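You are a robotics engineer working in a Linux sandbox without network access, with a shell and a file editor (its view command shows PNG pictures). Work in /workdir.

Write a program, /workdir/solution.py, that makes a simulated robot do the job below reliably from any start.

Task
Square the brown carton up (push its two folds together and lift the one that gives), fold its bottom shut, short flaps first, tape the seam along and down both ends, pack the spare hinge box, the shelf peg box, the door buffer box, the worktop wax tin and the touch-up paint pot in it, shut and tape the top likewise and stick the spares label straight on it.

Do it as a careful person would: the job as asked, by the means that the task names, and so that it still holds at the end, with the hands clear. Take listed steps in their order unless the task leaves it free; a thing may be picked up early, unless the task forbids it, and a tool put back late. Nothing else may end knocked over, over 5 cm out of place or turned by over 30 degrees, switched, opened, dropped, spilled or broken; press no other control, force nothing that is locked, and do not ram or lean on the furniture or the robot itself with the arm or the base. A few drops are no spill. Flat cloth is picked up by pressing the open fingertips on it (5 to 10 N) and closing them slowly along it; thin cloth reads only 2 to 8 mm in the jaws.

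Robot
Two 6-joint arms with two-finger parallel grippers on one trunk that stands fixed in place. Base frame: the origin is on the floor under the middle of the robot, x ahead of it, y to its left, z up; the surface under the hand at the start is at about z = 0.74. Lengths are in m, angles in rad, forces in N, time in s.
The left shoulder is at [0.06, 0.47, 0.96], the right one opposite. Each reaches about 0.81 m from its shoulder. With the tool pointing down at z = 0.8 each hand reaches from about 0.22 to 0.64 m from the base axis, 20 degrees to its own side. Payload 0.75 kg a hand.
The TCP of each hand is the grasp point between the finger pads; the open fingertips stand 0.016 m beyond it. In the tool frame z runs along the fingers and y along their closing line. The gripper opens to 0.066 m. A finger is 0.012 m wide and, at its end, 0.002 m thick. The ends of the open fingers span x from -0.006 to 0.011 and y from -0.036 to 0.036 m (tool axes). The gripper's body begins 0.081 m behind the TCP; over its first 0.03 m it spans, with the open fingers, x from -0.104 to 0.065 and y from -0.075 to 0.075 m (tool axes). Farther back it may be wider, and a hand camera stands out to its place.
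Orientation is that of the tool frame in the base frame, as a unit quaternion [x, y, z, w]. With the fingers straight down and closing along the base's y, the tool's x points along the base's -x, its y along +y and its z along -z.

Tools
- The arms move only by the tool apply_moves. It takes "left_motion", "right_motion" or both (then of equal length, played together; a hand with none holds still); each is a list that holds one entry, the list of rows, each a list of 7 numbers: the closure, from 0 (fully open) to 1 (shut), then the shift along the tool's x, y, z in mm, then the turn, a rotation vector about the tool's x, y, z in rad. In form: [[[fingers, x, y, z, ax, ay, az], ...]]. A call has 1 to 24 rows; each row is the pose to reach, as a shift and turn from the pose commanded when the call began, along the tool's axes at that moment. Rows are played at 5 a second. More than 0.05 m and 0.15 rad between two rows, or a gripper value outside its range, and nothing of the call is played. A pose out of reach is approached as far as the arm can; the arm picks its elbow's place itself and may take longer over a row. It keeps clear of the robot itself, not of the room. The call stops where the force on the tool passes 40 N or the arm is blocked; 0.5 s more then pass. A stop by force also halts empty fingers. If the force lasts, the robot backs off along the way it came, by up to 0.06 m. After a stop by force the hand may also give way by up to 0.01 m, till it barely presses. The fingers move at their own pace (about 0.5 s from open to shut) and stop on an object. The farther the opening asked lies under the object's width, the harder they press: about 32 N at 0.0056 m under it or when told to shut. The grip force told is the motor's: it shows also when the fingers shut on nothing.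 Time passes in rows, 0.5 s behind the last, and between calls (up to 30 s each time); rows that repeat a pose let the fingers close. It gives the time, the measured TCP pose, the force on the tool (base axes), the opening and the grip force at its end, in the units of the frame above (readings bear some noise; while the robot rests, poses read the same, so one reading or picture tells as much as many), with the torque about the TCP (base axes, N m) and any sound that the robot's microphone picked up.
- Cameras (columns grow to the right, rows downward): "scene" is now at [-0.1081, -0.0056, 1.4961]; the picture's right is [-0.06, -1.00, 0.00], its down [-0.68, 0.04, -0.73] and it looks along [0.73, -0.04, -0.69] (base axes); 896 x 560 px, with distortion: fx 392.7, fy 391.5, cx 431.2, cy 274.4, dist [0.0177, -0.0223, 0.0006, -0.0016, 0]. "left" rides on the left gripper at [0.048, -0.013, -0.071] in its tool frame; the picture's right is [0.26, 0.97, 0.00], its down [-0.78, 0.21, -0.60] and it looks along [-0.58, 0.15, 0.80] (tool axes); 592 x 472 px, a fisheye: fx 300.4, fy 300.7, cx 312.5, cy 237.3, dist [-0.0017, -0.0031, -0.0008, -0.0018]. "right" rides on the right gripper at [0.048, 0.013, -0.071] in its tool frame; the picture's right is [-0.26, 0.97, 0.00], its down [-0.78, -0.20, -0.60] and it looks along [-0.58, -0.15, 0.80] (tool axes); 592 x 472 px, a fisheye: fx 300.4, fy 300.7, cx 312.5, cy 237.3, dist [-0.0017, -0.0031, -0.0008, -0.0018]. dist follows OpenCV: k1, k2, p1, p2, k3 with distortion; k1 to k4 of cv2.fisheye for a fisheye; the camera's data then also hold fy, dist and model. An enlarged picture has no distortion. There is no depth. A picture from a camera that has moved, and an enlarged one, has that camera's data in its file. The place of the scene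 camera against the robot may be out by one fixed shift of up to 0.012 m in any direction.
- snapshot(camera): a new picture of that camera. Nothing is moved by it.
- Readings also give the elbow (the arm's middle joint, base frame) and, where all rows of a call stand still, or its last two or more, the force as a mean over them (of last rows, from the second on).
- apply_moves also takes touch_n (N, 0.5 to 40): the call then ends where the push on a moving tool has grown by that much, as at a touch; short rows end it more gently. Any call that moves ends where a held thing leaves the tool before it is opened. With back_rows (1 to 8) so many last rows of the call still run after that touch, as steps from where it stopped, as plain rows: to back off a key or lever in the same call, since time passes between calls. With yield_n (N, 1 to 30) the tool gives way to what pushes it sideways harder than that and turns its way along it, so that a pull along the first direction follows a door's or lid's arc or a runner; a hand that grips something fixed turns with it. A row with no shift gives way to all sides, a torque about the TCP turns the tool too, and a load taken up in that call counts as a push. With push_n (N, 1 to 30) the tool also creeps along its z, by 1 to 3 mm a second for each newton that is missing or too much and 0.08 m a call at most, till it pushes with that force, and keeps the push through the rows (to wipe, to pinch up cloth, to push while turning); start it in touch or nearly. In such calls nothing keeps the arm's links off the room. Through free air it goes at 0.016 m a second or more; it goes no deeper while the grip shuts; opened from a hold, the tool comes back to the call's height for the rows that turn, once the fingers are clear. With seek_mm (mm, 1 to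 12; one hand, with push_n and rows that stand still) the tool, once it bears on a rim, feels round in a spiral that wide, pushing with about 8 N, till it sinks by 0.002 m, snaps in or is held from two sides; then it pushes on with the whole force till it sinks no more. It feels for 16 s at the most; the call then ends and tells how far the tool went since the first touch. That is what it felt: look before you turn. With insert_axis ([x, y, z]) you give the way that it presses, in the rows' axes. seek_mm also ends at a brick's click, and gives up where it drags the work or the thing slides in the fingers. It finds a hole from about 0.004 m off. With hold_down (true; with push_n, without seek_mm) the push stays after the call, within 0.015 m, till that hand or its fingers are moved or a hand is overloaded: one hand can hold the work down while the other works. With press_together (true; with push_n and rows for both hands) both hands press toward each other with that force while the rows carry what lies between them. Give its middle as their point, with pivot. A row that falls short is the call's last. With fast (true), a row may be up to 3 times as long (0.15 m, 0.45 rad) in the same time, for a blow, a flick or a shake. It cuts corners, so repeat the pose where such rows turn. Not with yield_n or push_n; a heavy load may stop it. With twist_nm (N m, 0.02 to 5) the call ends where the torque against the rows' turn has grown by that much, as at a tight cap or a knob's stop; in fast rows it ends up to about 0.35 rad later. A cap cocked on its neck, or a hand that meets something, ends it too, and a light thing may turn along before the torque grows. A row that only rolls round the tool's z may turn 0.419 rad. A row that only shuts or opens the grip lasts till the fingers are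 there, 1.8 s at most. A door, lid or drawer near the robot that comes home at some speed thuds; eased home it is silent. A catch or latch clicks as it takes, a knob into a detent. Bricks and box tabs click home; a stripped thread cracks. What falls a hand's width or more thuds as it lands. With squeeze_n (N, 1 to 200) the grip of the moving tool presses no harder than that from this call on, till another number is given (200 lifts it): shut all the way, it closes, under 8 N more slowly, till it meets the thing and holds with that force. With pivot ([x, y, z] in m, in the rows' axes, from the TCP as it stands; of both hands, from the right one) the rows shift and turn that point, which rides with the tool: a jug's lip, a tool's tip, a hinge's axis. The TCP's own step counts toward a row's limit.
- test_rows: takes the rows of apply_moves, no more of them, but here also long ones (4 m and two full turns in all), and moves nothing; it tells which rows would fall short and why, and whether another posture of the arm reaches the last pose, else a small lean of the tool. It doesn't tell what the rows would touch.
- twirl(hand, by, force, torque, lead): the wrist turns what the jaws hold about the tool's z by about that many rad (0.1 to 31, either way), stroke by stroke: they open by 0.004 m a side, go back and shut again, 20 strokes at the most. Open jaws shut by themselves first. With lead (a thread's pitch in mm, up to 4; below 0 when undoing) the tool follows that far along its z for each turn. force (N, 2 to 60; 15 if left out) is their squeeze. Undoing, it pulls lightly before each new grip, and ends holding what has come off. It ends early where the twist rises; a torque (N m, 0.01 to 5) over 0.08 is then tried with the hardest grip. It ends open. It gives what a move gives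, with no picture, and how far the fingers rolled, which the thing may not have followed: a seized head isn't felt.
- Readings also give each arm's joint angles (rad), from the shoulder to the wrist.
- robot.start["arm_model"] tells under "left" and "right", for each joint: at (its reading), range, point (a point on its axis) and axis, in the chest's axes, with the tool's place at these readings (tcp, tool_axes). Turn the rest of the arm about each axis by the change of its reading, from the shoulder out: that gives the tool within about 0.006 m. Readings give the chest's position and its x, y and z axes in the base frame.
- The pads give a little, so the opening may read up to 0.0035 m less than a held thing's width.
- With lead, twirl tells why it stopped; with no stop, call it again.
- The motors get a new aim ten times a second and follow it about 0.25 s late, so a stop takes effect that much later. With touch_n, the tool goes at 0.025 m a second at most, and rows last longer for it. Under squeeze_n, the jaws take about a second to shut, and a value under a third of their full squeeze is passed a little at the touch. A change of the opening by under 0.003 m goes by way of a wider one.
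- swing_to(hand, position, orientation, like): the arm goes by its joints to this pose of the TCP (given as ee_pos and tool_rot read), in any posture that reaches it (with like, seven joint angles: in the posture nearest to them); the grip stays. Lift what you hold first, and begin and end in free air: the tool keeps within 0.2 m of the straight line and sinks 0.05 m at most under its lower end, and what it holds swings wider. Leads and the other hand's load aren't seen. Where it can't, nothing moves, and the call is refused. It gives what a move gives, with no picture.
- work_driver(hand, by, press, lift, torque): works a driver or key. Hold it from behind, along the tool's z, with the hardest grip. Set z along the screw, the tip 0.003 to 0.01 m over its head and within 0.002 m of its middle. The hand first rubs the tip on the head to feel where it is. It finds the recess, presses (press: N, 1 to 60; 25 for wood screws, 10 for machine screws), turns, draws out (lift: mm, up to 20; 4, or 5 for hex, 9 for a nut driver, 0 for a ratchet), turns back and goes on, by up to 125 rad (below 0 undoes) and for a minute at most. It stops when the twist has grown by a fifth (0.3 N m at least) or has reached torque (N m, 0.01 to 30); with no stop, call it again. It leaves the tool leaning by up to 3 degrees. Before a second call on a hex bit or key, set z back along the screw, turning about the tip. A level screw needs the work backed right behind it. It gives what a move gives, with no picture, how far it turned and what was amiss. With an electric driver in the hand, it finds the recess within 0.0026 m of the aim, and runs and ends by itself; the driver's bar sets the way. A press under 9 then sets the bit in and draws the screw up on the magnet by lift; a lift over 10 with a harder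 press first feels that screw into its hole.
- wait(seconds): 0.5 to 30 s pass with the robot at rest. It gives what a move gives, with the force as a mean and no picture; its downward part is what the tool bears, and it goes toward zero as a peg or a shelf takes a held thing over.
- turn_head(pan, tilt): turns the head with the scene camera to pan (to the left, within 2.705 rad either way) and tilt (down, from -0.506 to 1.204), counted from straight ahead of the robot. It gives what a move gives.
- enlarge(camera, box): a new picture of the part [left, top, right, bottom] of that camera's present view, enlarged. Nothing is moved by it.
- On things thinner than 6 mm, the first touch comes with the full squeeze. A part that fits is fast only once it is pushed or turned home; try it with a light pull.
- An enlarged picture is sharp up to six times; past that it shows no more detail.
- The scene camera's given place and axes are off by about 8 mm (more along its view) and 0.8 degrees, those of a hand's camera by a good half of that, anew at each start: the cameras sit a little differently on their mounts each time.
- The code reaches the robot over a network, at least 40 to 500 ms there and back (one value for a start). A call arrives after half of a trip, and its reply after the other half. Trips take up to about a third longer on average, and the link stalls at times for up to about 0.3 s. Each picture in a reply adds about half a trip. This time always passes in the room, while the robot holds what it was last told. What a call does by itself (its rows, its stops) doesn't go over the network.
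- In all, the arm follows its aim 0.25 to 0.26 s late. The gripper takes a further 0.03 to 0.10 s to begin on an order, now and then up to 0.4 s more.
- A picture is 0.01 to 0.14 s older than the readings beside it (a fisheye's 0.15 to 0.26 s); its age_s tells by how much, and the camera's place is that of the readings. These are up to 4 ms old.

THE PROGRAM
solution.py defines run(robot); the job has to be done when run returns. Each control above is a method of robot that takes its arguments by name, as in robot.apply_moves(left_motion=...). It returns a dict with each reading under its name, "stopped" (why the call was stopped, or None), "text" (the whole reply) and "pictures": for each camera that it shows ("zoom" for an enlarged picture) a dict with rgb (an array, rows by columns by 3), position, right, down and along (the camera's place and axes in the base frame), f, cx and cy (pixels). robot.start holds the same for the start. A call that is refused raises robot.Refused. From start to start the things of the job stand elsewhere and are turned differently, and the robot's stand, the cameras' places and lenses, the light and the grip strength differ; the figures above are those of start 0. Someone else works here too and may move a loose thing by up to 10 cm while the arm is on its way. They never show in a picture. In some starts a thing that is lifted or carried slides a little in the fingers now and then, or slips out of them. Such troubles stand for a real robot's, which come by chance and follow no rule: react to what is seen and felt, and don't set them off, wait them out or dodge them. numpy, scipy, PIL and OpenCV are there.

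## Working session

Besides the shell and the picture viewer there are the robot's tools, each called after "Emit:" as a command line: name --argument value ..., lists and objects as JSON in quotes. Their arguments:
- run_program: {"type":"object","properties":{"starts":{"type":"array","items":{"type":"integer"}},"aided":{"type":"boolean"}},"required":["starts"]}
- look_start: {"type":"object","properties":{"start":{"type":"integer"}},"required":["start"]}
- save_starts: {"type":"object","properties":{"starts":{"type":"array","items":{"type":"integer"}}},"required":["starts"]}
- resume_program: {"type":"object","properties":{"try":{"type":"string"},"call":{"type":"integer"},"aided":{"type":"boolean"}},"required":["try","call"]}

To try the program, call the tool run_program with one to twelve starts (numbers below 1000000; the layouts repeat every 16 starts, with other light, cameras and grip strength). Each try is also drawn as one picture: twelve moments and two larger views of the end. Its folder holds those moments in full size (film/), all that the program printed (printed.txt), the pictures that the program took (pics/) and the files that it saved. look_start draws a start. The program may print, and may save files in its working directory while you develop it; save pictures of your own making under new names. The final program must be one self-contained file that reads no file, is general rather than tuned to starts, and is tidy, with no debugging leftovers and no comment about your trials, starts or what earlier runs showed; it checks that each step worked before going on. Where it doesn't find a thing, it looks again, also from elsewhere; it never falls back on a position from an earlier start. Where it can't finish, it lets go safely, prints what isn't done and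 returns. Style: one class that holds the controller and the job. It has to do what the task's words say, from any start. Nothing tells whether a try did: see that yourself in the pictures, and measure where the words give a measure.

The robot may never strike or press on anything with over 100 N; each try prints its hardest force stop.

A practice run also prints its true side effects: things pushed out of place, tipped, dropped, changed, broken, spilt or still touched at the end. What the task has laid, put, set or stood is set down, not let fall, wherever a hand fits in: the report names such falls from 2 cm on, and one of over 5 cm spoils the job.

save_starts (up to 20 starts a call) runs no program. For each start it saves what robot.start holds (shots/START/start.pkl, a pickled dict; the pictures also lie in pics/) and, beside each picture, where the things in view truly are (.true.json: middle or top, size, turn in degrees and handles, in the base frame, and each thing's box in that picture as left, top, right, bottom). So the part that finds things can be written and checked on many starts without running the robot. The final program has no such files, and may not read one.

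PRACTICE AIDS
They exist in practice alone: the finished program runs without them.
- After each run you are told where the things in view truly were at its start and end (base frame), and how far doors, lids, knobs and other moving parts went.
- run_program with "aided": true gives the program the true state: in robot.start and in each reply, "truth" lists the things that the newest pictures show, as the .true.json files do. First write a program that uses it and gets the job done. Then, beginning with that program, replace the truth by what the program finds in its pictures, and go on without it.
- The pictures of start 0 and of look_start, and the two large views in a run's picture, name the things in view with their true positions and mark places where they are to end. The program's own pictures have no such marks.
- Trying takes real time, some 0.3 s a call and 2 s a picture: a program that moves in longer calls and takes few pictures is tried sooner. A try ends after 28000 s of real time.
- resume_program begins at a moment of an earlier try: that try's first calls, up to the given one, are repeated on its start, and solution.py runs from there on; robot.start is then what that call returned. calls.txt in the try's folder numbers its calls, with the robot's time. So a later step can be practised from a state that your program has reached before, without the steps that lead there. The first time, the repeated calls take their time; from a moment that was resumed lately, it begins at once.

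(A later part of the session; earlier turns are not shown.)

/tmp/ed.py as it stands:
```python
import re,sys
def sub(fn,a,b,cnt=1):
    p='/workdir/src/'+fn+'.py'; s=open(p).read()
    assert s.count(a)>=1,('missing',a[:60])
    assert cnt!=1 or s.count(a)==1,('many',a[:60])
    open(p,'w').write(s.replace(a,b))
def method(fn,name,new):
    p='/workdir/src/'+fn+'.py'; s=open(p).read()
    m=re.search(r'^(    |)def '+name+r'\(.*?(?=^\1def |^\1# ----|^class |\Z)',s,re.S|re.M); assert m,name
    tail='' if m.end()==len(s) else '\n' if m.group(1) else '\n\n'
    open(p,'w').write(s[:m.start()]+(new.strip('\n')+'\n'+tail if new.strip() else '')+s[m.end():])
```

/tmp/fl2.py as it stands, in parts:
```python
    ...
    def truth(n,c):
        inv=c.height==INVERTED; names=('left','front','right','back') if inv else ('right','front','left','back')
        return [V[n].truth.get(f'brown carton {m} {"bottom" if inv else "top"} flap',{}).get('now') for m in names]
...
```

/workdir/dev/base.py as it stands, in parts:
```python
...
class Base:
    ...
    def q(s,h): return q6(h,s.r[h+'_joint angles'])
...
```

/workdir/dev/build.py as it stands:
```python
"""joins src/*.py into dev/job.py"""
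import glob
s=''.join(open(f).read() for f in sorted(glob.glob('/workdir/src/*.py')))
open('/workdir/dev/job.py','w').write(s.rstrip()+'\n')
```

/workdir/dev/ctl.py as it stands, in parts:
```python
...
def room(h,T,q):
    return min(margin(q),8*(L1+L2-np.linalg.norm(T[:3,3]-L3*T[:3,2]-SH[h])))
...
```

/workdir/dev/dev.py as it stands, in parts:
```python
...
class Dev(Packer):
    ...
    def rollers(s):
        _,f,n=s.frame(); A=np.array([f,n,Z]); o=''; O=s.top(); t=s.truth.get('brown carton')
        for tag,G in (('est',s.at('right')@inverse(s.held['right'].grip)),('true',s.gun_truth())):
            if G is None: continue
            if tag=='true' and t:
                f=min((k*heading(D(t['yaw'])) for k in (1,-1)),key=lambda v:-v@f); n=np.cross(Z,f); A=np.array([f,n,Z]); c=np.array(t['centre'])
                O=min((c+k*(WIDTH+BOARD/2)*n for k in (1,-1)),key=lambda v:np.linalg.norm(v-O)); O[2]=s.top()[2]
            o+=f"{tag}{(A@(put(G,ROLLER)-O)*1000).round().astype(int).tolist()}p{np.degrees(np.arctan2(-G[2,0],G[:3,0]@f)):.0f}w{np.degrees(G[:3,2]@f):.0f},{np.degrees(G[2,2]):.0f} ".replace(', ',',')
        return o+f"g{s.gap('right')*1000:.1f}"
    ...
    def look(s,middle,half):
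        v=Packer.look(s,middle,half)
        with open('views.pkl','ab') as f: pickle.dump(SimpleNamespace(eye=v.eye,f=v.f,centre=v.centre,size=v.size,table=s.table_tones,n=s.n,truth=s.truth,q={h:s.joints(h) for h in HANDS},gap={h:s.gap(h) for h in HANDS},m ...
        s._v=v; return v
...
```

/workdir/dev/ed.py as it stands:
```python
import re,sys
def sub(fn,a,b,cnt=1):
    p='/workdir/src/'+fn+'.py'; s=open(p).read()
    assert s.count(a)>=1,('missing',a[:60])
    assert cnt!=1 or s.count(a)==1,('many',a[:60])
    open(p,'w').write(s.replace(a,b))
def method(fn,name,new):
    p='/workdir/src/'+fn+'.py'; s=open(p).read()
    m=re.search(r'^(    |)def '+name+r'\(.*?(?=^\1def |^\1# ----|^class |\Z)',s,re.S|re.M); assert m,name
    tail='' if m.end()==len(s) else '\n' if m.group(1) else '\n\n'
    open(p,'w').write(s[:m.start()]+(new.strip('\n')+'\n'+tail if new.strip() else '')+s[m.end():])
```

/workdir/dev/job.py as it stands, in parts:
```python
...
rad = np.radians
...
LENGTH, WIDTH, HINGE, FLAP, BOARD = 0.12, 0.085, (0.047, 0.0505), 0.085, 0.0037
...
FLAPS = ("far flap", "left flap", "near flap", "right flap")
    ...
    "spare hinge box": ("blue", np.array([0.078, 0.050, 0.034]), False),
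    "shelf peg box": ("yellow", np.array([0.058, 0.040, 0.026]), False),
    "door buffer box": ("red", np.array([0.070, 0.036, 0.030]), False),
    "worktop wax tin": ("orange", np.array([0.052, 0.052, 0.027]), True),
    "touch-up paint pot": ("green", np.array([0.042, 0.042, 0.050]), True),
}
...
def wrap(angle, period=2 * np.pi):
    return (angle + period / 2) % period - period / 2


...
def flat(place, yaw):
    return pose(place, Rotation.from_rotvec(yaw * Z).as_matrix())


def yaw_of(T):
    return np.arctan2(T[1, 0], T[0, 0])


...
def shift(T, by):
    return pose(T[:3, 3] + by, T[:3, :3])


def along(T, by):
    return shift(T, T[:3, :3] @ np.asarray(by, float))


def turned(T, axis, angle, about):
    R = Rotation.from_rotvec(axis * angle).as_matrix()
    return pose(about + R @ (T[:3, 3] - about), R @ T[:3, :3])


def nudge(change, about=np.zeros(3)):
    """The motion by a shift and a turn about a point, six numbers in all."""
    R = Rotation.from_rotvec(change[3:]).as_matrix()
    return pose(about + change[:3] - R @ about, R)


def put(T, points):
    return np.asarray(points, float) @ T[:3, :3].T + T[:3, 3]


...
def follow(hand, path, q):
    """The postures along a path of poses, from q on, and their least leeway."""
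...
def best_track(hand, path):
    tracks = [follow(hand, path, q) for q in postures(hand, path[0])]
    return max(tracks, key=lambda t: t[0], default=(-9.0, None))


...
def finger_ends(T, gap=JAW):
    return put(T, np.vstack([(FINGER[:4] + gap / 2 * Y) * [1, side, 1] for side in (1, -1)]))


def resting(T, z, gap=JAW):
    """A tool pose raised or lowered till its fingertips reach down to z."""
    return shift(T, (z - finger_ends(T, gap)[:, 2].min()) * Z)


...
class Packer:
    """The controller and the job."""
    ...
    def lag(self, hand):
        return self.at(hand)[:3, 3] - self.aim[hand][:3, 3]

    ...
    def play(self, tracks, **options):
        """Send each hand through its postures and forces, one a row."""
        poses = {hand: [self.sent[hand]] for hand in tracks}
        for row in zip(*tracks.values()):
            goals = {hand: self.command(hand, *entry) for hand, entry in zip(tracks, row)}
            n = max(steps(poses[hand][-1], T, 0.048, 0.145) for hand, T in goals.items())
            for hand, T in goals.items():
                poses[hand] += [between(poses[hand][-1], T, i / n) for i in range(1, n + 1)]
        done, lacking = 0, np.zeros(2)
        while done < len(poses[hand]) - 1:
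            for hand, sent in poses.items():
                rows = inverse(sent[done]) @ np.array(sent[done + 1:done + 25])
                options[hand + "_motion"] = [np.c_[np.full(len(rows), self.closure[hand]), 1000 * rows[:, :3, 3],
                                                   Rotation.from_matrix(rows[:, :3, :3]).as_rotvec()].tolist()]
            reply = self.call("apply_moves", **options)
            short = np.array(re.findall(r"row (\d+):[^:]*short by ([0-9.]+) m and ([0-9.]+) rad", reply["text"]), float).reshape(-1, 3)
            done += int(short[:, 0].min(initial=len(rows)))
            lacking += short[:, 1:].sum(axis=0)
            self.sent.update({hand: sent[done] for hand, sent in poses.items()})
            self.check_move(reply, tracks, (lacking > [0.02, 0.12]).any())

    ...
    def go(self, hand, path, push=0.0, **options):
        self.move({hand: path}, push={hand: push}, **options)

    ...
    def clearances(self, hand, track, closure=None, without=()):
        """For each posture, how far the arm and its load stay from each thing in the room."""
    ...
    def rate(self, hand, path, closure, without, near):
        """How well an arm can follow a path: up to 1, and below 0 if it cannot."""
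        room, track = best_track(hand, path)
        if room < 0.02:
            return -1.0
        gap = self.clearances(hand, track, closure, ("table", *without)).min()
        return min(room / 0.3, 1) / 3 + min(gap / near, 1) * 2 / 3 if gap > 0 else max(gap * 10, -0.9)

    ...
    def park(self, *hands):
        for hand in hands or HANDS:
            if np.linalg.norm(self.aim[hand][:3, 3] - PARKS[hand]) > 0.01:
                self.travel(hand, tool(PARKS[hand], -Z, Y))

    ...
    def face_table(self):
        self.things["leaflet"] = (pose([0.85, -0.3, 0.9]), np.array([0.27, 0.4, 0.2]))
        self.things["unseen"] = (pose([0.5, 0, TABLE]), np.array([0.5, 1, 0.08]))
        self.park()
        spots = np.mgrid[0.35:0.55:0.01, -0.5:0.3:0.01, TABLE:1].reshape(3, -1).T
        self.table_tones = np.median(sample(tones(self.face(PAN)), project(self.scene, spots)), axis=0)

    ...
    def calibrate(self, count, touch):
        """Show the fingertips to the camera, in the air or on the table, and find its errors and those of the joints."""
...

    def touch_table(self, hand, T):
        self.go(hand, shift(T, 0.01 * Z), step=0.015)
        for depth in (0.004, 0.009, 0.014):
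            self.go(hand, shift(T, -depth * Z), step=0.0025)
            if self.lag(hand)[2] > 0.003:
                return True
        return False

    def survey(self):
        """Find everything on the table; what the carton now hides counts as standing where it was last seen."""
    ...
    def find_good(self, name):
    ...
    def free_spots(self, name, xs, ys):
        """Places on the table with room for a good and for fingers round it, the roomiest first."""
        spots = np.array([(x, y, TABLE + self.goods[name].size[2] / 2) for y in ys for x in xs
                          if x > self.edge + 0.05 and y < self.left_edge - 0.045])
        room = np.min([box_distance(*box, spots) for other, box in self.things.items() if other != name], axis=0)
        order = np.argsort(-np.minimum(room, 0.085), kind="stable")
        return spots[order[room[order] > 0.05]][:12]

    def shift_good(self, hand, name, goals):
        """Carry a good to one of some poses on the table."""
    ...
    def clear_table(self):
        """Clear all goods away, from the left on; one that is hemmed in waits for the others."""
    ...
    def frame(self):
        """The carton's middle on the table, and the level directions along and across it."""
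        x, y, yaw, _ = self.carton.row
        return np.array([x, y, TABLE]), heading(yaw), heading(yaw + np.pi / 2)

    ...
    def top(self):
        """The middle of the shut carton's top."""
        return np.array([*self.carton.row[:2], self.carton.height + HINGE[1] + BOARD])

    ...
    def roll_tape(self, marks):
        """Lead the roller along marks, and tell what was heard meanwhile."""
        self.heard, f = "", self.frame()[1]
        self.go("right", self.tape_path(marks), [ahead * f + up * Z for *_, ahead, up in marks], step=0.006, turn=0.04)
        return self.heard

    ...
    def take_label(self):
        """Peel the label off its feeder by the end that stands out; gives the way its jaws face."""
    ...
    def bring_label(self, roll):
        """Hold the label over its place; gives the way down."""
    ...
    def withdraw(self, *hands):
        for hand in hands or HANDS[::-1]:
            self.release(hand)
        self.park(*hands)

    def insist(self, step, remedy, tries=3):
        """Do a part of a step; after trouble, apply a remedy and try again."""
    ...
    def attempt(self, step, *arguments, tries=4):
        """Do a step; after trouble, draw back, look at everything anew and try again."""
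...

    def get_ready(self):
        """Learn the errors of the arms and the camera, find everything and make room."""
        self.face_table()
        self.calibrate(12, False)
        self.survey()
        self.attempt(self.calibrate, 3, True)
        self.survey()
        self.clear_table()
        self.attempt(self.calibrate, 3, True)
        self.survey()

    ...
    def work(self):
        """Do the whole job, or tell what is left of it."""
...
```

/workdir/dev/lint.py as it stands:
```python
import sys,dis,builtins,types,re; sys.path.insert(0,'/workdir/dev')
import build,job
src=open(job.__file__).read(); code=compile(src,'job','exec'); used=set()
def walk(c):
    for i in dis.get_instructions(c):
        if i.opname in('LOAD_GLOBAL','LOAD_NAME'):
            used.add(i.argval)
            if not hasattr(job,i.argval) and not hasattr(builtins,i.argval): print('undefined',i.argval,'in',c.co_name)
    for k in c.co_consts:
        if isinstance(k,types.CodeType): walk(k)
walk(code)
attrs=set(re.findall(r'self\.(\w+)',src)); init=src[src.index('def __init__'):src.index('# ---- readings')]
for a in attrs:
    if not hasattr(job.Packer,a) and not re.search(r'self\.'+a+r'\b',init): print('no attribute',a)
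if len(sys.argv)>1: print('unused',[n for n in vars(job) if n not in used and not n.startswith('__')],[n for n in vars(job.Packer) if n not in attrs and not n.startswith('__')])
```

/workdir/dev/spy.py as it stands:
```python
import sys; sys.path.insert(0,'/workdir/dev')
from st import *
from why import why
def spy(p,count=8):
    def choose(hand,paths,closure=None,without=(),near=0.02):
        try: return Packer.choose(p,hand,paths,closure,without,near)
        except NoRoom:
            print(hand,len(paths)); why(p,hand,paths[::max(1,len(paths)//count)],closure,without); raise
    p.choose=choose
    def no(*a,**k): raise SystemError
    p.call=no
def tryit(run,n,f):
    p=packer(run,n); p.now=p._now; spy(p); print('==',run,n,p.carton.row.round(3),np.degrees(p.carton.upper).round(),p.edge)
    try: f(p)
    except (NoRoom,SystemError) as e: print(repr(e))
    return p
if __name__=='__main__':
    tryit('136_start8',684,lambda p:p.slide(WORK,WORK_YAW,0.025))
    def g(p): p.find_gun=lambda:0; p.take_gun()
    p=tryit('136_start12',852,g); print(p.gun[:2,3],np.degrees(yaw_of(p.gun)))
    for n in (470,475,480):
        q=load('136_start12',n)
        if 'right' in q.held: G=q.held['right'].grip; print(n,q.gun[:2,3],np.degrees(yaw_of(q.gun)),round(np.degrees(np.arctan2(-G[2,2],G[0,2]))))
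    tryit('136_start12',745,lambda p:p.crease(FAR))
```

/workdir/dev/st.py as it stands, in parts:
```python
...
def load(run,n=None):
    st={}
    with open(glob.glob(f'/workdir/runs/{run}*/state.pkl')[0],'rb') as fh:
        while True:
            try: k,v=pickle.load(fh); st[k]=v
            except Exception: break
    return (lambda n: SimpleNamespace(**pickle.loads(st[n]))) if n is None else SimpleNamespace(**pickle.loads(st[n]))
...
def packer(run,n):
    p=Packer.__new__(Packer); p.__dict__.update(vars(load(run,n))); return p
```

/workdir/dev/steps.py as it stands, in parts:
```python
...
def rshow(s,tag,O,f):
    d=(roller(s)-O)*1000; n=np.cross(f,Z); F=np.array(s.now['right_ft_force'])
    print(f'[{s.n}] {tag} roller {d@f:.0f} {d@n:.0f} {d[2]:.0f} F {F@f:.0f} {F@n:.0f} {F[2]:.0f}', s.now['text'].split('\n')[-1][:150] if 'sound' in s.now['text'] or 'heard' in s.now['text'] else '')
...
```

```bash
cd /workdir; export OMP_NUM_THREADS=1; cat > /tmp/e3.py <<'E'
import sys; sys.path.insert(0,'/workdir/dev')
from ed import *
method('90_job','get_ready','''
    def get_ready(self):
        """Learn the errors of the arms and the camera, find everything and make room."""
        self.face_table()
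        self.insist(partial(self.calibrate, 12, False), self.withdraw)
        self.insist(self.survey, self.withdraw)
        self.attempt(self.refine_calibration)
        self.clear_table()
        self.attempt(self.refine_calibration)
''')
sub('40_eyes','''    def touch_table(self''','''    def refine_calibration(self):
        self.calibrate(3, True)
        self.survey()

    def touch_table(self''')
E
python3 /tmp/e3.py; cat >> dev/dev.py <<'E'
def tape_log(s,tag):
    _,f,n=s.frame(); Packer.look(s,s.top()+0.05*Z,0.25); t=s.truth.get('brown carton'); F=np.array(s.now['right_ft_force']); d='?'
    if t:
        c=np.array(t['centre']); s.st.setdefault('c0',c); d=f"{(c-s.st['c0'])@f*1000:.0f}"
    print(f"  T{s.n} {tag} {s.rollers()} F{F@f:.0f},{F[2]:.0f} d{d} L{s.lag('left')@f*1000:.0f},{s.now['left_ft_force'][2]:.0f}",s.now['text'].count('short by')*'!',s.heard.replace('heard:','').replace('rip','r').replace(', ','').replace(' ',''))
def roll_logged(s,marks,effort=1.0):
    if marks==TAPE_OVER[1:]: s.st.pop('c0',None)
    heard=''; marks=list(marks)
    if (-116,-48,29,0,5,0) in marks:
        i=marks.index((-116,-48,29,0,5,0)); marks.insert(i,(-116,-30,29,0,5,0))
    for m in marks:
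        h=Packer.roll_tape(s,[m],effort); heard+=h; tape_log(s,f'{m[0]},{m[1]}')
    s.heard=heard; return heard
def hook_pose(s):
    (_,f,n),T=s.frame(),s.aim['left']
    R=turned(T,T[:3,2],rad(21)*np.sign(np.cross(T[:3,2],f)@-Z),T[:3,3]); near,far=sorted(finger_ends(R),key=lambda e:e@f)
    H=resting(R,s.top()[2]-near[2]+far[2]); return shift(H,(s.top()+(LENGTH+BOARD)*f+0.045*n-far)*[1,1,0])
def hook(s):
    (_,f,n),T=s.frame(),s.aim['left']; H=hook_pose(s)
    s.go('left',[shift(T,0.03*Z+0.03*n),shift(H,0.045*Z+0.012*f)],step=0.015)
    s.go('left',[shift(H,0.005*Z+0.012*f),shift(H,0.005*Z-0.002*f)],step=0.005); s.go('left',H,push=-24*Z,step=0.004)
def topple(s,name):
    good=s.find_good(name); lean=np.arctan2(*good.size[1:])+rad(10); tilts=[nudge(np.array([0,0,0,k*lean,0,0])) for k in (1,-1)]
    rise=-put(tilts[0],good.corners)[:,2].min()-good.size[2]/2+0.012*(lean>1)
    spots=s.free_spots(name,np.arange(0.3,0.52,0.02),np.arange(0.15,0.47,0.02))
    s.shift_good('left',name,[flat(p+rise*Z,y)@t for p,y,t in product(spots[:5],rad(np.arange(0,360,30)),tilts)],0.013); s.park()
    s.find_good(name); print('toppled',name,s.goods[name].size,s.truth.get(name))
def experiment(s):
    k=np.random.default_rng().integers(12); use=k%2; print('variant',k); job.print('hook' if use else 'aside','topple'*(k<4))
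    base=hook if use else Packer.hold_aside
    def aside(s): base(s); tape_log(s,'aside')
    Dev.hold_aside=aside; Dev.roll_tape=roll_logged
    def ready(s):
        Packer.get_ready(s)
        for name in ('touch-up paint pot','door buffer box','shelf peg box')*(k<4):
            try: topple(s,name); s.right_good(name); print('righted',name,s.n,s.truth.get(name))
            except Trouble as e: job.print('topple',name,e); s.withdraw(); s.survey()
    Dev.get_ready=ready
    Packer.work(s)
E
cat > /tmp/a.py <<'E'
import sys; sys.path.insert(0,'/workdir/dev')
from spy import *
import dev
for run,n in (('137_start30',354),('137_start30',700),('137_start18',356),('137_start18',705),('137_start23',931),('137_start26',752),('137_start21',790)):
    p=packer(run,n); H=dev.hook_pose(p); _,f,nn=p.frame(); room,tr=follow('left',[p.aim['left'],shift(H,0.045*Z),H],p.q['left'])
    names=['table']+[k for k in p.things if k not in ('carton',*FLAPS)]+['other']; c=p.clearances('left',tr,0,('carton',*FLAPS,'right')).min(axis=0)
    print(run,n,round(room,2),((finger_ends(H)-p.top())@np.array([f,nn,Z]).T*1000).round().tolist(),{k[:6]:round(float(v)*1000) for k,v in zip(names,c) if v<0.03})
# label: all layouts
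p=packer('137_start18',763); p.now=p._now
for j in sorted(glob.glob('/workdir/shots/*/pics/*scene.true.json'),key=lambda f:int(f.split('/')[3]))[:16]:
    T=json.load(open(j)); T=T if isinstance(T,list) else T.get('things',T); t=[x for x in T if x['name']=='spares label'][0]
    p.label=flat(t['centre'],wrap(rad(t['yaw']+90),np.pi)); p.things["label feeder"]=(along(p.label,[0.0145,0,-0.037]),np.array([0.0715,0.06,0.039])); p.find_label=lambda:0
    def stop(h,path): raise SystemError(path)
    p.travel=stop
    try: p.take_label()
    except NoRoom: r='NOROOM'
    except SystemError as e:
        path=e.args[0]; sl=np.arctan2(path[0][1,2],path[0][0,2])-yaw_of(p.label); roll=np.sign(path[0][2,1]); p.see_carton=lambda *a:0
        try: p.bring_label(roll,sl)
        except SystemError as e: r=(round(np.degrees(sl)),roll,round(p.rate('left',path,0.55,('label feeder',),0.01),2),round(best_track('left',e.args[0])[0],2))
    print(j.split('/')[3],np.round(t['centre'][:2],2),round(np.degrees(yaw_of(p.label))),r,end='; ')
E
python3 /tmp/a.py; python3 dev/lint.py
```

```text
Traceback (most recent call last):
  File "/tmp/a.py", line 5, in <module>
    p=packer(run,n); H=dev.hook_pose(p); _,f,nn=p.frame(); room,tr=follow('left',[p.aim['left'],shift(H,0.045*Z),H],p.q['left'])
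                       ~~~~~~~~~~~~~^^^
  File "/workdir/dev/dev.py", line 209, in hook_pose
    R=turned(T,T[:3,2],rad(21)*np.sign(np.cross(T[:3,2],f)@-Z),T[:3,3]); near,far=sorted(finger_ends(R),key=lambda e:e@f)
                                                                         ^^^^^^^^
ValueError: too many values to unpack (expected 2)
```

```bash
cd /workdir && ls && wc -l src/*.py dev/*.py && cat dev/dev.py && cat /tmp/a.py
```

```text
dev
pics
runs
shots
solution.py
src
start0
tmp
    85 src/00_head.py
   211 src/10_geom.py
   307 src/20_vision.py
   285 src/30_motion.py
   212 src/40_eyes.py
   138 src/50_goods.py
   289 src/60_carton.py
   215 src/70_flaps.py
   115 src/75_tape.py
   134 src/80_pack.py
   110 src/90_job.py
   168 dev/base.py
     8 dev/box.py
     4 dev/build.py
    38 dev/cal0.py
    16 dev/col.py
   136 dev/ctl.py
   232 dev/dev.py
    41 dev/dry.py
    11 dev/ed.py
    19 dev/gun.py
  2101 dev/job.py
    47 dev/kin.py
    23 dev/lag.py
    35 dev/lag2.py
    26 dev/layouts.py
    15 dev/lint.py
    11 dev/mg.py
    14 dev/mo.py
    91 dev/mock.py
    21 dev/mont.py
    12 dev/ov.py
     9 dev/rd.py
    13 dev/rect.py
    25 dev/rep.py
    11 dev/scan1.py
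    17 dev/scan2.py
    21 dev/scan3.py
     7 dev/scan4.py
    24 dev/spy.py
    25 dev/st.py
   133 dev/steps.py
    26 dev/tips.py
    19 dev/tips2.py
    23 dev/vis.py
    12 dev/why.py
  5535 total
"""development wrapper round job.Packer: state per call, truth, debug pictures"""
import sys,os,glob,pickle,json,time; sys.path.insert(0,'/workdir/dev')
import build
from job import *
import job
np.set_printoptions(precision=4,suppress=True,linewidth=170)
from base import project as proj0
D=np.radians
class Dev(Packer):
    verbose=False
    SKIP=('robot','now','n','_v')
    def __init__(s,robot,resume=None):
        s.n=0; s.truth={}; s.st={}
        Packer.__init__(s,robot); s.settruth(robot.start)
        if resume and robot.start['clock']>0:
            s.n=resume[1]; st={}
            with open(glob.glob(f'/workdir/runs/{resume[0]}*/state.pkl')[0],'rb') as fh:
                while True:
                    try: k,v=pickle.load(fh); st[k]=v
                    except Exception: break
            for k in sorted(st):
                if k<s.n:
                    with open('state.pkl','ab') as g: pickle.dump((k,st[k]),g)
            s.__dict__.update(pickle.loads(st[s.n]))
    def settruth(s,r):
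        if isinstance(r.get('truth'),list):
            s.truth={t['name']:t for t in r['truth']}; s.st.setdefault('seen',{}).update(s.truth)
    def save(s):
        with open('state.pkl','ab') as f: pickle.dump((s.n,pickle.dumps({'_now':{k:v for k,v in s.now.items() if k not in('pictures','truth')},**{k:v for k,v in s.__dict__.items() if k not in s.SKIP and k!='_now'}})),f)
    def call(s,name,**kw):
        s.n+=1
        try: r=Packer.call(s,name,**kw)
        except NoRoom: s.n-=1; raise
        if name in('snapshot','enlarge'): s.settruth(r)
        s.save()
        if s.__class__.watch and name in('apply_moves','wait') and 'travel' not in [f.function for f in __import__('inspect').stack(0)]:
            now=s.now; s.view(s.__class__.watch[0],s.__class__.watch[1],True); s.now=now; fr=[sys._getframe(k) for k in range(1,8) if len(__import__('inspect').stack(0))>k]
            fr=next((f for f in fr if f.f_code.co_name not in('play','move','go','by','grip','call','wrapped')),fr[-1]); s.brief(f'{fr.f_code.co_name[:6]}:{fr.f_lineno}')
        return r
    watch=None; split=False
    def gun_truth(s):
        t=s.truth.get('blue tape gun'); G0=s.at('right')@inverse(s.held['right'].grip)
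        if not t or 'handles' not in t: return None
        c=np.array(t['centre']); h=np.array(t['handles'][0])
        def res(x):
            R=Rotation.from_rotvec(x).as_matrix()@G0[:3,:3]
            return np.r_[(R@[-0.0943,-0.0168,-0.004]-(h-c))/0.0005,wrap(np.arctan2(R[1,0],R[0,0])-D(t['yaw']))/0.008*np.hypot(R[0,0],R[1,0]),(np.arccos(np.clip(R[2,2],-1,1))-D(t['tilt']))/0.008]
        return pose(c,Rotation.from_rotvec(least_squares(res,np.zeros(3)).x).as_matrix()@G0[:3,:3])
    def rollers(s):
        _,f,n=s.frame(); A=np.array([f,n,Z]); o=''; O=s.top(); t=s.truth.get('brown carton')
        for tag,G in (('est',s.at('right')@inverse(s.held['right'].grip)),('true',s.gun_truth())):
            if G is None: continue
            if tag=='true' and t:
                f=min((k*heading(D(t['yaw'])) for k in (1,-1)),key=lambda v:-v@f); n=np.cross(Z,f); A=np.array([f,n,Z]); c=np.array(t['centre'])
                O=min((c+k*(WIDTH+BOARD/2)*n for k in (1,-1)),key=lambda v:np.linalg.norm(v-O)); O[2]=s.top()[2]
            o+=f"{tag}{(A@(put(G,ROLLER)-O)*1000).round().astype(int).tolist()}p{np.degrees(np.arctan2(-G[2,0],G[:3,0]@f)):.0f}w{np.degrees(G[:3,2]@f):.0f},{np.degrees(G[2,2]):.0f} ".replace(', ',',')
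        return o+f"g{s.gap('right')*1000:.1f}"
    def move(s,paths,push=None,**kw):
        if not s.split or any(isinstance(p,np.ndarray) for p in paths.values()): return Packer.move(s,paths,push=push,**kw)
        n=min(len(p) for p in paths.values()); F={h:np.broadcast_to((push or {}).get(h,0.0),(len(p),3)) for h,p in paths.items()}
        for k in range(0,n,s.split): Packer.move(s,{h:p[k:min(k+s.split,n)] for h,p in paths.items()},push={h:F[h][k:min(k+s.split,n)] for h in paths},**kw)
    def peek(s,P,way,hands=HANDS):
        """hand camera picture of a point from the side that way points to"""
        for h in hands:
            cam=np.array([0.048,-0.013 if h=='left' else 0.013,-0.071]); out=[]
            for d,az,el,dip,tw,roll in product((0.2,0.26),(0,30,-30,50,-50),(35,50),(80,60,40),(0,50,-50,100,-100),(1,-1)):
                w=heading(np.arctan2(way[1],way[0])+rad(az)); eye=P+d*dipped(w,-el); g=heading(np.arctan2(-w[1],-w[0])+rad(tw))
                T=along(tool(eye,dipped(g,dip),roll*np.cross(Z,g)),-cam)
                if (T[:3,:3]@[-0.58,0,0.8])@unit(P-eye)>0.85: out.append([T])
            try: T=s.choose(h,out,0,near=0.03)
            except NoRoom: continue
            s.closure[h]=0.0; w=Dev.watch; Dev.watch=None; s.travel(h,T); pic=s.call('snapshot',camera=h)['pictures'][h]; d=P-pic['position']
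            v=np.array([d@pic['right'],d@pic['down'],d@pic['along']]); r=np.hypot(*v[:2]); uv=v[:2]/r*np.arctan2(r,v[2])*pic['f']+[pic['cx'],pic['cy']]
            s.call('enlarge',camera=h,box=[int(x) for x in (max(uv[0]-130,0),max(uv[1]-100,0),min(uv[0]+130,592),min(uv[1]+100,472))]); s.park(h); Dev.watch=w; return
        print('no peek')
    def ends(s):
        _,f,n=s.frame()
        for k in (1,-1): s.peek(s.top()+k*0.124*f-0.03*Z,k*f,HANDS[::k])
    def brief(s,tag):
        T=s.truth; c=T.get('brown carton'); inv=s.carton.height!=UPRIGHT; names=('left','front','right','back') if inv else ('right','front','left','back')
        fl=' '.join('-' if v is None else f'{v:.0f}' for v in [T.get(f'brown carton {n} {"bottom" if inv else "top"} flap',{}).get('now') for n in names])
        h=' '.join(f"{h[0]}{(s.lag(h)*1000).round().astype(int).tolist()}F{np.round(s.now[h+'_ft_force']).astype(int).tolist()}".replace(' ','') for h in HANDS if np.linalg.norm(s.aim[h][:3,3]-PARKS[h])>0.02)
        g=T.get('blue tape gun')
        if g and getattr(s.held.get('right'),'name','')=='tape gun' and 'grip' in vars(s.held['right']):
            h=h[h.index('r['):]+' '+s.rollers()
        print(f"{s.n} {tag} {s.carterr()} [{fl}] {h}",*re.findall(r"heard:.*",s.now['text']))
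    def look(s,middle,half):
        v=Packer.look(s,middle,half)
        with open('views.pkl','ab') as f: pickle.dump(SimpleNamespace(eye=v.eye,f=v.f,centre=v.centre,size=v.size,table=s.table_tones,n=s.n,truth=s.truth,q={h:s.joints(h) for h in HANDS},gap={h:s.gap(h) for h in HANDS},middle=middle,half=half),f)
        s._v=v; return v
    def do(s,f,*a):
        try: f(*a); s.mark(f.__name__)
        except Trouble as e:
            import traceback; print('TROUBLE',f.__name__,e,[(t.name,t.lineno) for t in traceback.extract_tb(e.__traceback__)][1:4]); s.show(); s.look(WORK+0.1*Z,0.3); raise SystemExit
    def mark(s,tag): s.save(); print(f'== {tag} [{s.n}]')
    def show(s,tag='',hands=HANDS):
        o=f'[{s.n}] {tag}'
        for h in ([hands] if isinstance(hands,str) else hands):
            o+=f' | {h[0]} {s.at(h)[:3,3].round(3)} e{(s.lag(h)*1000).round(1)} {np.degrees(np.linalg.norm(turn_between(s.at(h),s.aim[h]))):.1f}d F{np.round(s.now[h+"_ft_force"])} g{s.gap(h)*1000:.1f}'
        for l in s.now['text'].split('\n'):
            if not l.startswith(('clock','left_','right_','chest','head pan','left joints','right joints','stops so')) and 'f, cx and cy' not in l: o+=' // '+l
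        print(o)
    def view(s,P,half=0.3,quiet=False):
        pic=s.st.get('scenepic')
        if pic is None: pic=s.st['scenepic']={k:v for k,v in s.call('snapshot',camera='scene')['pictures']['scene'].items() if k!='rgb'}
        uv=proj0(pic,P)[0]; w=half*pic['f']/np.linalg.norm(np.array(P)-pic['position']); h=w*0.75
        z=s.call('enlarge',camera='scene',box=[int(v) for v in (max(uv[0]-w,0),max(uv[1]-h,0),min(uv[0]+w,896),min(uv[1]+h,560))])
        if not quiet: s.tsum()
        return z['pictures']['zoom']
    def tsum(s):
        T=s.truth; g=lambda n:T.get("brown carton "+n,{}).get("now"); c=T.get("brown carton")
        f=lambda e:" ".join(k[0].upper()+str(g(k+" "+e+" flap")) for k in ("left","right","front","back") if g(k+" "+e+" flap") is not None)
        print(f"   T[{s.n}] wall",s.wall(),"| bot",f("bottom"),"| top",f("top"),"|","" if not c else (c["centre"],c["yaw"],c["tilt"]))
    def wall(s):
        g=lambda n:s.truth.get("brown carton "+n,{}).get("now")
        return g("left wall") or g("right wall") or (g("back wall") and round(180-g("back wall"),1))
    def true_things(s):
        for n,t in s.st['seen'].items():
            if 'size' in t and 'centre' in t and not n.startswith('brown') and n!='spares label':
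                s.things[n]=(flat(t['centre'],D(t['yaw'])),np.array(t['size'])/2)
    def lying(s):
        t=s.truth['brown carton']; a=heading(D(t['yaw'])); return np.array([*t['centre'][:2],0.74]),a,np.cross(Z,a)
    def choose(s,hand,paths,closure=None,without=(),**kw):
        try: return Packer.choose(s,hand,paths,closure,without,**kw)
        except Trouble:
            names=['table']+[n for n in s.things if n not in without]+['other']
            for p in paths[:4*s.verbose]:
                room,tr=best_track(hand,p)
                c=None if tr is None else s.clearances(hand,tr,closure,('table',*without)).min(axis=0)
                print('# room',round(room,2),None if tr is None else (len(tr),{n:round(float(v),3) for n,v in zip(names,c) if v<0.01}))
            raise
    def see_carton(s,*a,**k):
        k0=k.get('least',0.2); t0=time.time()
        try: v=Packer.see_carton(s,*a,**k)
        finally:
            v=s.__dict__.pop('_v'); 
            lines=carton_points(carton_lines(v,s.faces(),s.carton.row,s.carton.height),[s.carton.row],s.carton.height)[0]
            s.overlay(v,lines); r=s.carton.row
            print(f'[{s.n}] C {r[0]:.3f} {r[1]:.3f} {np.degrees(r[2]):.0f} {np.degrees(r[3]):.0f} f{edge_fit(v,lines):.2f} {s.carterr()}{s.flaperr()}')
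        return v
    def overlay(s,v,lines):
        im=v.rgb.copy()
        for l in project(v,lines): cv2.line(im,tuple((l[0]*16).astype(int)),tuple(((l[0]+0.4*(l[1]-l[0]))*16).astype(int)),(0,255,255),1,cv2.LINE_AA,4)
        cv2.imwrite(f'o{s.n:04d}.jpg',im[...,::-1])
    def flaperr(s):
        if s.carton.height is None: return ''
        inv=s.carton.height==INVERTED; names=('left','front','right','back') if inv else ('right','front','left','back')
        t=[s.truth.get(f'brown carton {n} {"bottom" if inv else "top"} flap',{}).get('now') for n in names]
        return ' |'+' '.join(f'{np.degrees(b):.0f}/'+('-' if v is None else f'{v:.0f}') for b,v in zip(s.carton.upper,t))
    def carterr(s):
        t=s.truth.get('brown carton')
        if t is None: return '?'
        x,y,yaw,ph=s.carton.row; w=s.wall()
        if s.carton.height is None: return f"e{(x-t['centre'][0])*1000:.0f},{(y-t['centre'][1])*1000:.0f},{np.degrees(yaw)-t['yaw']:.0f} w{w} t{t['tilt']}"
        d=min((np.array([x,y])+k*(WIDTH*heading(yaw+ph)+BOARD/2*heading(yaw+np.pi/2))[:2]-t['centre'][:2] for k in (1,-1)),key=np.linalg.norm)
        return f"e{d[0]*1000:.0f},{d[1]*1000:.0f},{np.degrees(wrap(yaw-D(t['yaw']),np.pi)):.0f} w{w} t{t['tilt']}"
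    def report(s):
        for n,(T,h) in s.things.items():
            t=s.st.get('seen',{}).get({'tape gun':'blue tape gun'}.get(n,n))
            if n=='tape gun': T=s.gun
            if n=='label feeder': t=s.st.get('seen',{}).get('spares label'); T=s.label@flat([0,0,0],-np.pi/2)
            if t and 'centre' in t: print(n[:12],((T[:3,3]-t['centre'])*1000).round(1)[:2],round(float(np.degrees(wrap(yaw_of(T)-D(t['yaw']),np.pi))),1),end='; ')
        print('edge',round(s.edge,3),round(s.left_edge,3),'leaflet',s.things['leaflet'][0][:2,3].round(2),round(np.degrees(yaw_of(s.things['leaflet'][0]))),s.things['leaflet'][1].round(2))
    def true_up(s,h):
        e=s.lag(h); n=s.n; Packer.true_up(s,h)
        if s.n>n: print(f'[{n}] trim {h[0]}',(e*1000).round(),s.n-n,(s.lag(h)*1000).round(),s.q[h][4].round(2))
    def touch_table(s,h,T):
        try: return Packer.touch_table(s,h,T)
        finally: print(f'[{s.n}] touch {h} {T[:2,3].round(2)} z {(finger_ends(s.at(h),s.gap(h))[:,2].min()-0.74)*1000:.1f} lag {s.lag(h)[2]*1000:.1f} F {np.round(s.now[h+"_ft_force"])}')

def full(robot,resume=None,fn=None):
    """whole job; details to log.txt, only troubles printed"""
    import builtins,traceback,dev
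    log=open('log.txt','w',buffering=1); s=Dev(robot,resume); t0=time.time(); real=builtins.print
    def quiet(*a,**k): real(*a,**k,file=log)
    def loud(*a,**k):
        e=sys.exc_info()[1]; where=[] if e is None else [f'{t.name}:{t.lineno}' for t in traceback.extract_tb(e.__traceback__) if t.name not in('insist','attempt','work','wrapped','call','play','check_move','move','go')][:5]
        for f in (log,sys.stdout): real(f'[{s.n}]',*[str(x).split(' Not done')[0][:130] for x in a],*where,file=f)
    dev.print=quiet; job.print=loud
    for name in 'survey clear_table clear_away lay_ready push_folds stand_up square slide shut_short_flaps shut_long_flaps take_gun see_gun tape_seam turn_over spread_long_flaps pack take_label lay_label label_carton'.split():
        def wrapped(self,*a,_f=getattr(Packer,name),_n=name):
            r=_f(self,*a); self.save(); quiet(f'== {_n} {a[0] if _n in("pack","clear_away") else ""} [{self.n}] {time.time()-t0:.0f}s')
            if _n=='survey': self.report()
            if _n=='tape_seam':
                real(f'[{self.n}] tape',self.heard.replace('heard:','|').replace('rip, ','r').replace('rip','r'))
                if Dev.peeks: self.ends(); self.save()
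            if _n=='pack' and a[0] in self.truth: quiet((inverse(self.berth(a[0]))@np.r_[self.truth[a[0]]['centre'],1]*1000).round()[:3],self.truth[a[0]].get('tilt'),round(self.drift,4))
            return r
        wrapped.__name__=name; setattr(Dev,name,wrapped)
    try: (fn or Packer.work)(s)
    except Exception: real(f'[{s.n}]',traceback.format_exc()[-700:])
    s.look(WORK+0.05*Z,0.3); real(f'{time.time()-t0:.0f}s real')
Dev.peeks=True
def tape_log(s,tag):
    _,f,n=s.frame(); Packer.look(s,s.top()+0.05*Z,0.25); t=s.truth.get('brown carton'); F=np.array(s.now['right_ft_force']); d='?'
    if t:
        c=np.array(t['centre']); s.st.setdefault('c0',c); d=f"{(c-s.st['c0'])@f*1000:.0f}"
    print(f"  T{s.n} {tag} {s.rollers()} F{F@f:.0f},{F[2]:.0f} d{d} L{s.lag('left')@f*1000:.0f},{s.now['left_ft_force'][2]:.0f}",s.now['text'].count('short by')*'!',s.heard.replace('heard:','').replace('rip','r').replace(', ','').replace(' ',''))
def roll_logged(s,marks,effort=1.0):
    if marks==TAPE_OVER[1:]: s.st.pop('c0',None)
    heard=''; marks=list(marks)
    if (-116,-48,29,0,5,0) in marks:
        i=marks.index((-116,-48,29,0,5,0)); marks.insert(i,(-116,-30,29,0,5,0))
    for m in marks:
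        h=Packer.roll_tape(s,[m],effort); heard+=h; tape_log(s,f'{m[0]},{m[1]}')
    s.heard=heard; return heard
def hook_pose(s):
    (_,f,n),T=s.frame(),s.aim['left']
    R=turned(T,T[:3,2],rad(21)*np.sign(np.cross(T[:3,2],f)@-Z),T[:3,3]); near,far=sorted(finger_ends(R),key=lambda e:e@f)
    H=resting(R,s.top()[2]-near[2]+far[2]); return shift(H,(s.top()+(LENGTH+BOARD)*f+0.045*n-far)*[1,1,0])
def hook(s):
    (_,f,n),T=s.frame(),s.aim['left']; H=hook_pose(s)
    s.go('left',[shift(T,0.03*Z+0.03*n),shift(H,0.045*Z+0.012*f)],step=0.015)
    s.go('left',[shift(H,0.005*Z+0.012*f),shift(H,0.005*Z-0.002*f)],step=0.005); s.go('left',H,push=-24*Z,step=0.004)
def topple(s,name):
    good=s.find_good(name); lean=np.arctan2(*good.size[1:])+rad(10); tilts=[nudge(np.array([0,0,0,k*lean,0,0])) for k in (1,-1)]
    rise=-put(tilts[0],good.corners)[:,2].min()-good.size[2]/2+0.012*(lean>1)
    spots=s.free_spots(name,np.arange(0.3,0.52,0.02),np.arange(0.15,0.47,0.02))
    s.shift_good('left',name,[flat(p+rise*Z,y)@t for p,y,t in product(spots[:5],rad(np.arange(0,360,30)),tilts)],0.013); s.park()
    s.find_good(name); print('toppled',name,s.goods[name].size,s.truth.get(name))
def experiment(s):
    k=np.random.default_rng().integers(12); use=k%2; print('variant',k); job.print('hook' if use else 'aside','topple'*(k<4))
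    base=hook if use else Packer.hold_aside
    def aside(s): base(s); tape_log(s,'aside')
    Dev.hold_aside=aside; Dev.roll_tape=roll_logged
    def ready(s):
        Packer.get_ready(s)
        for name in ('touch-up paint pot','door buffer box','shelf peg box')*(k<4):
            try: topple(s,name); s.right_good(name); print('righted',name,s.n,s.truth.get(name))
            except Trouble as e: job.print('topple',name,e); s.withdraw(); s.survey()
    Dev.get_ready=ready
    Packer.work(s)
import sys; sys.path.insert(0,'/workdir/dev')
from spy import *
import dev
for run,n in (('137_start30',354),('137_start30',700),('137_start18',356),('137_start18',705),('137_start23',931),('137_start26',752),('137_start21',790)):
    p=packer(run,n); H=dev.hook_pose(p); _,f,nn=p.frame(); room,tr=follow('left',[p.aim['left'],shift(H,0.045*Z),H],p.q['left'])
    names=['table']+[k for k in p.things if k not in ('carton',*FLAPS)]+['other']; c=p.clearances('left',tr,0,('carton',*FLAPS,'right')).min(axis=0)
    print(run,n,round(room,2),((finger_ends(H)-p.top())@np.array([f,nn,Z]).T*1000).round().tolist(),{k[:6]:round(float(v)*1000) for k,v in zip(names,c) if v<0.03})
# label: all layouts
p=packer('137_start18',763); p.now=p._now
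for j in sorted(glob.glob('/workdir/shots/*/pics/*scene.true.json'),key=lambda f:int(f.split('/')[3]))[:16]:
    T=json.load(open(j)); T=T if isinstance(T,list) else T.get('things',T); t=[x for x in T if x['name']=='spares label'][0]
    p.label=flat(t['centre'],wrap(rad(t['yaw']+90),np.pi)); p.things["label feeder"]=(along(p.label,[0.0145,0,-0.037]),np.array([0.0715,0.06,0.039])); p.find_label=lambda:0
    def stop(h,path): raise SystemError(path)
    p.travel=stop
    try: p.take_label()
    except NoRoom: r='NOROOM'
    except SystemError as e:
        path=e.args[0]; sl=np.arctan2(path[0][1,2],path[0][0,2])-yaw_of(p.label); roll=np.sign(path[0][2,1]); p.see_carton=lambda *a:0
        try: p.bring_label(roll,sl)
        except SystemError as e: r=(round(np.degrees(sl)),roll,round(p.rate('left',path,0.55,('label feeder',),0.01),2),round(best_track('left',e.args[0])[0],2))
    print(j.split('/')[3],np.round(t['centre'][:2],2),round(np.degrees(yaw_of(p.label))),r,end='; ')
```

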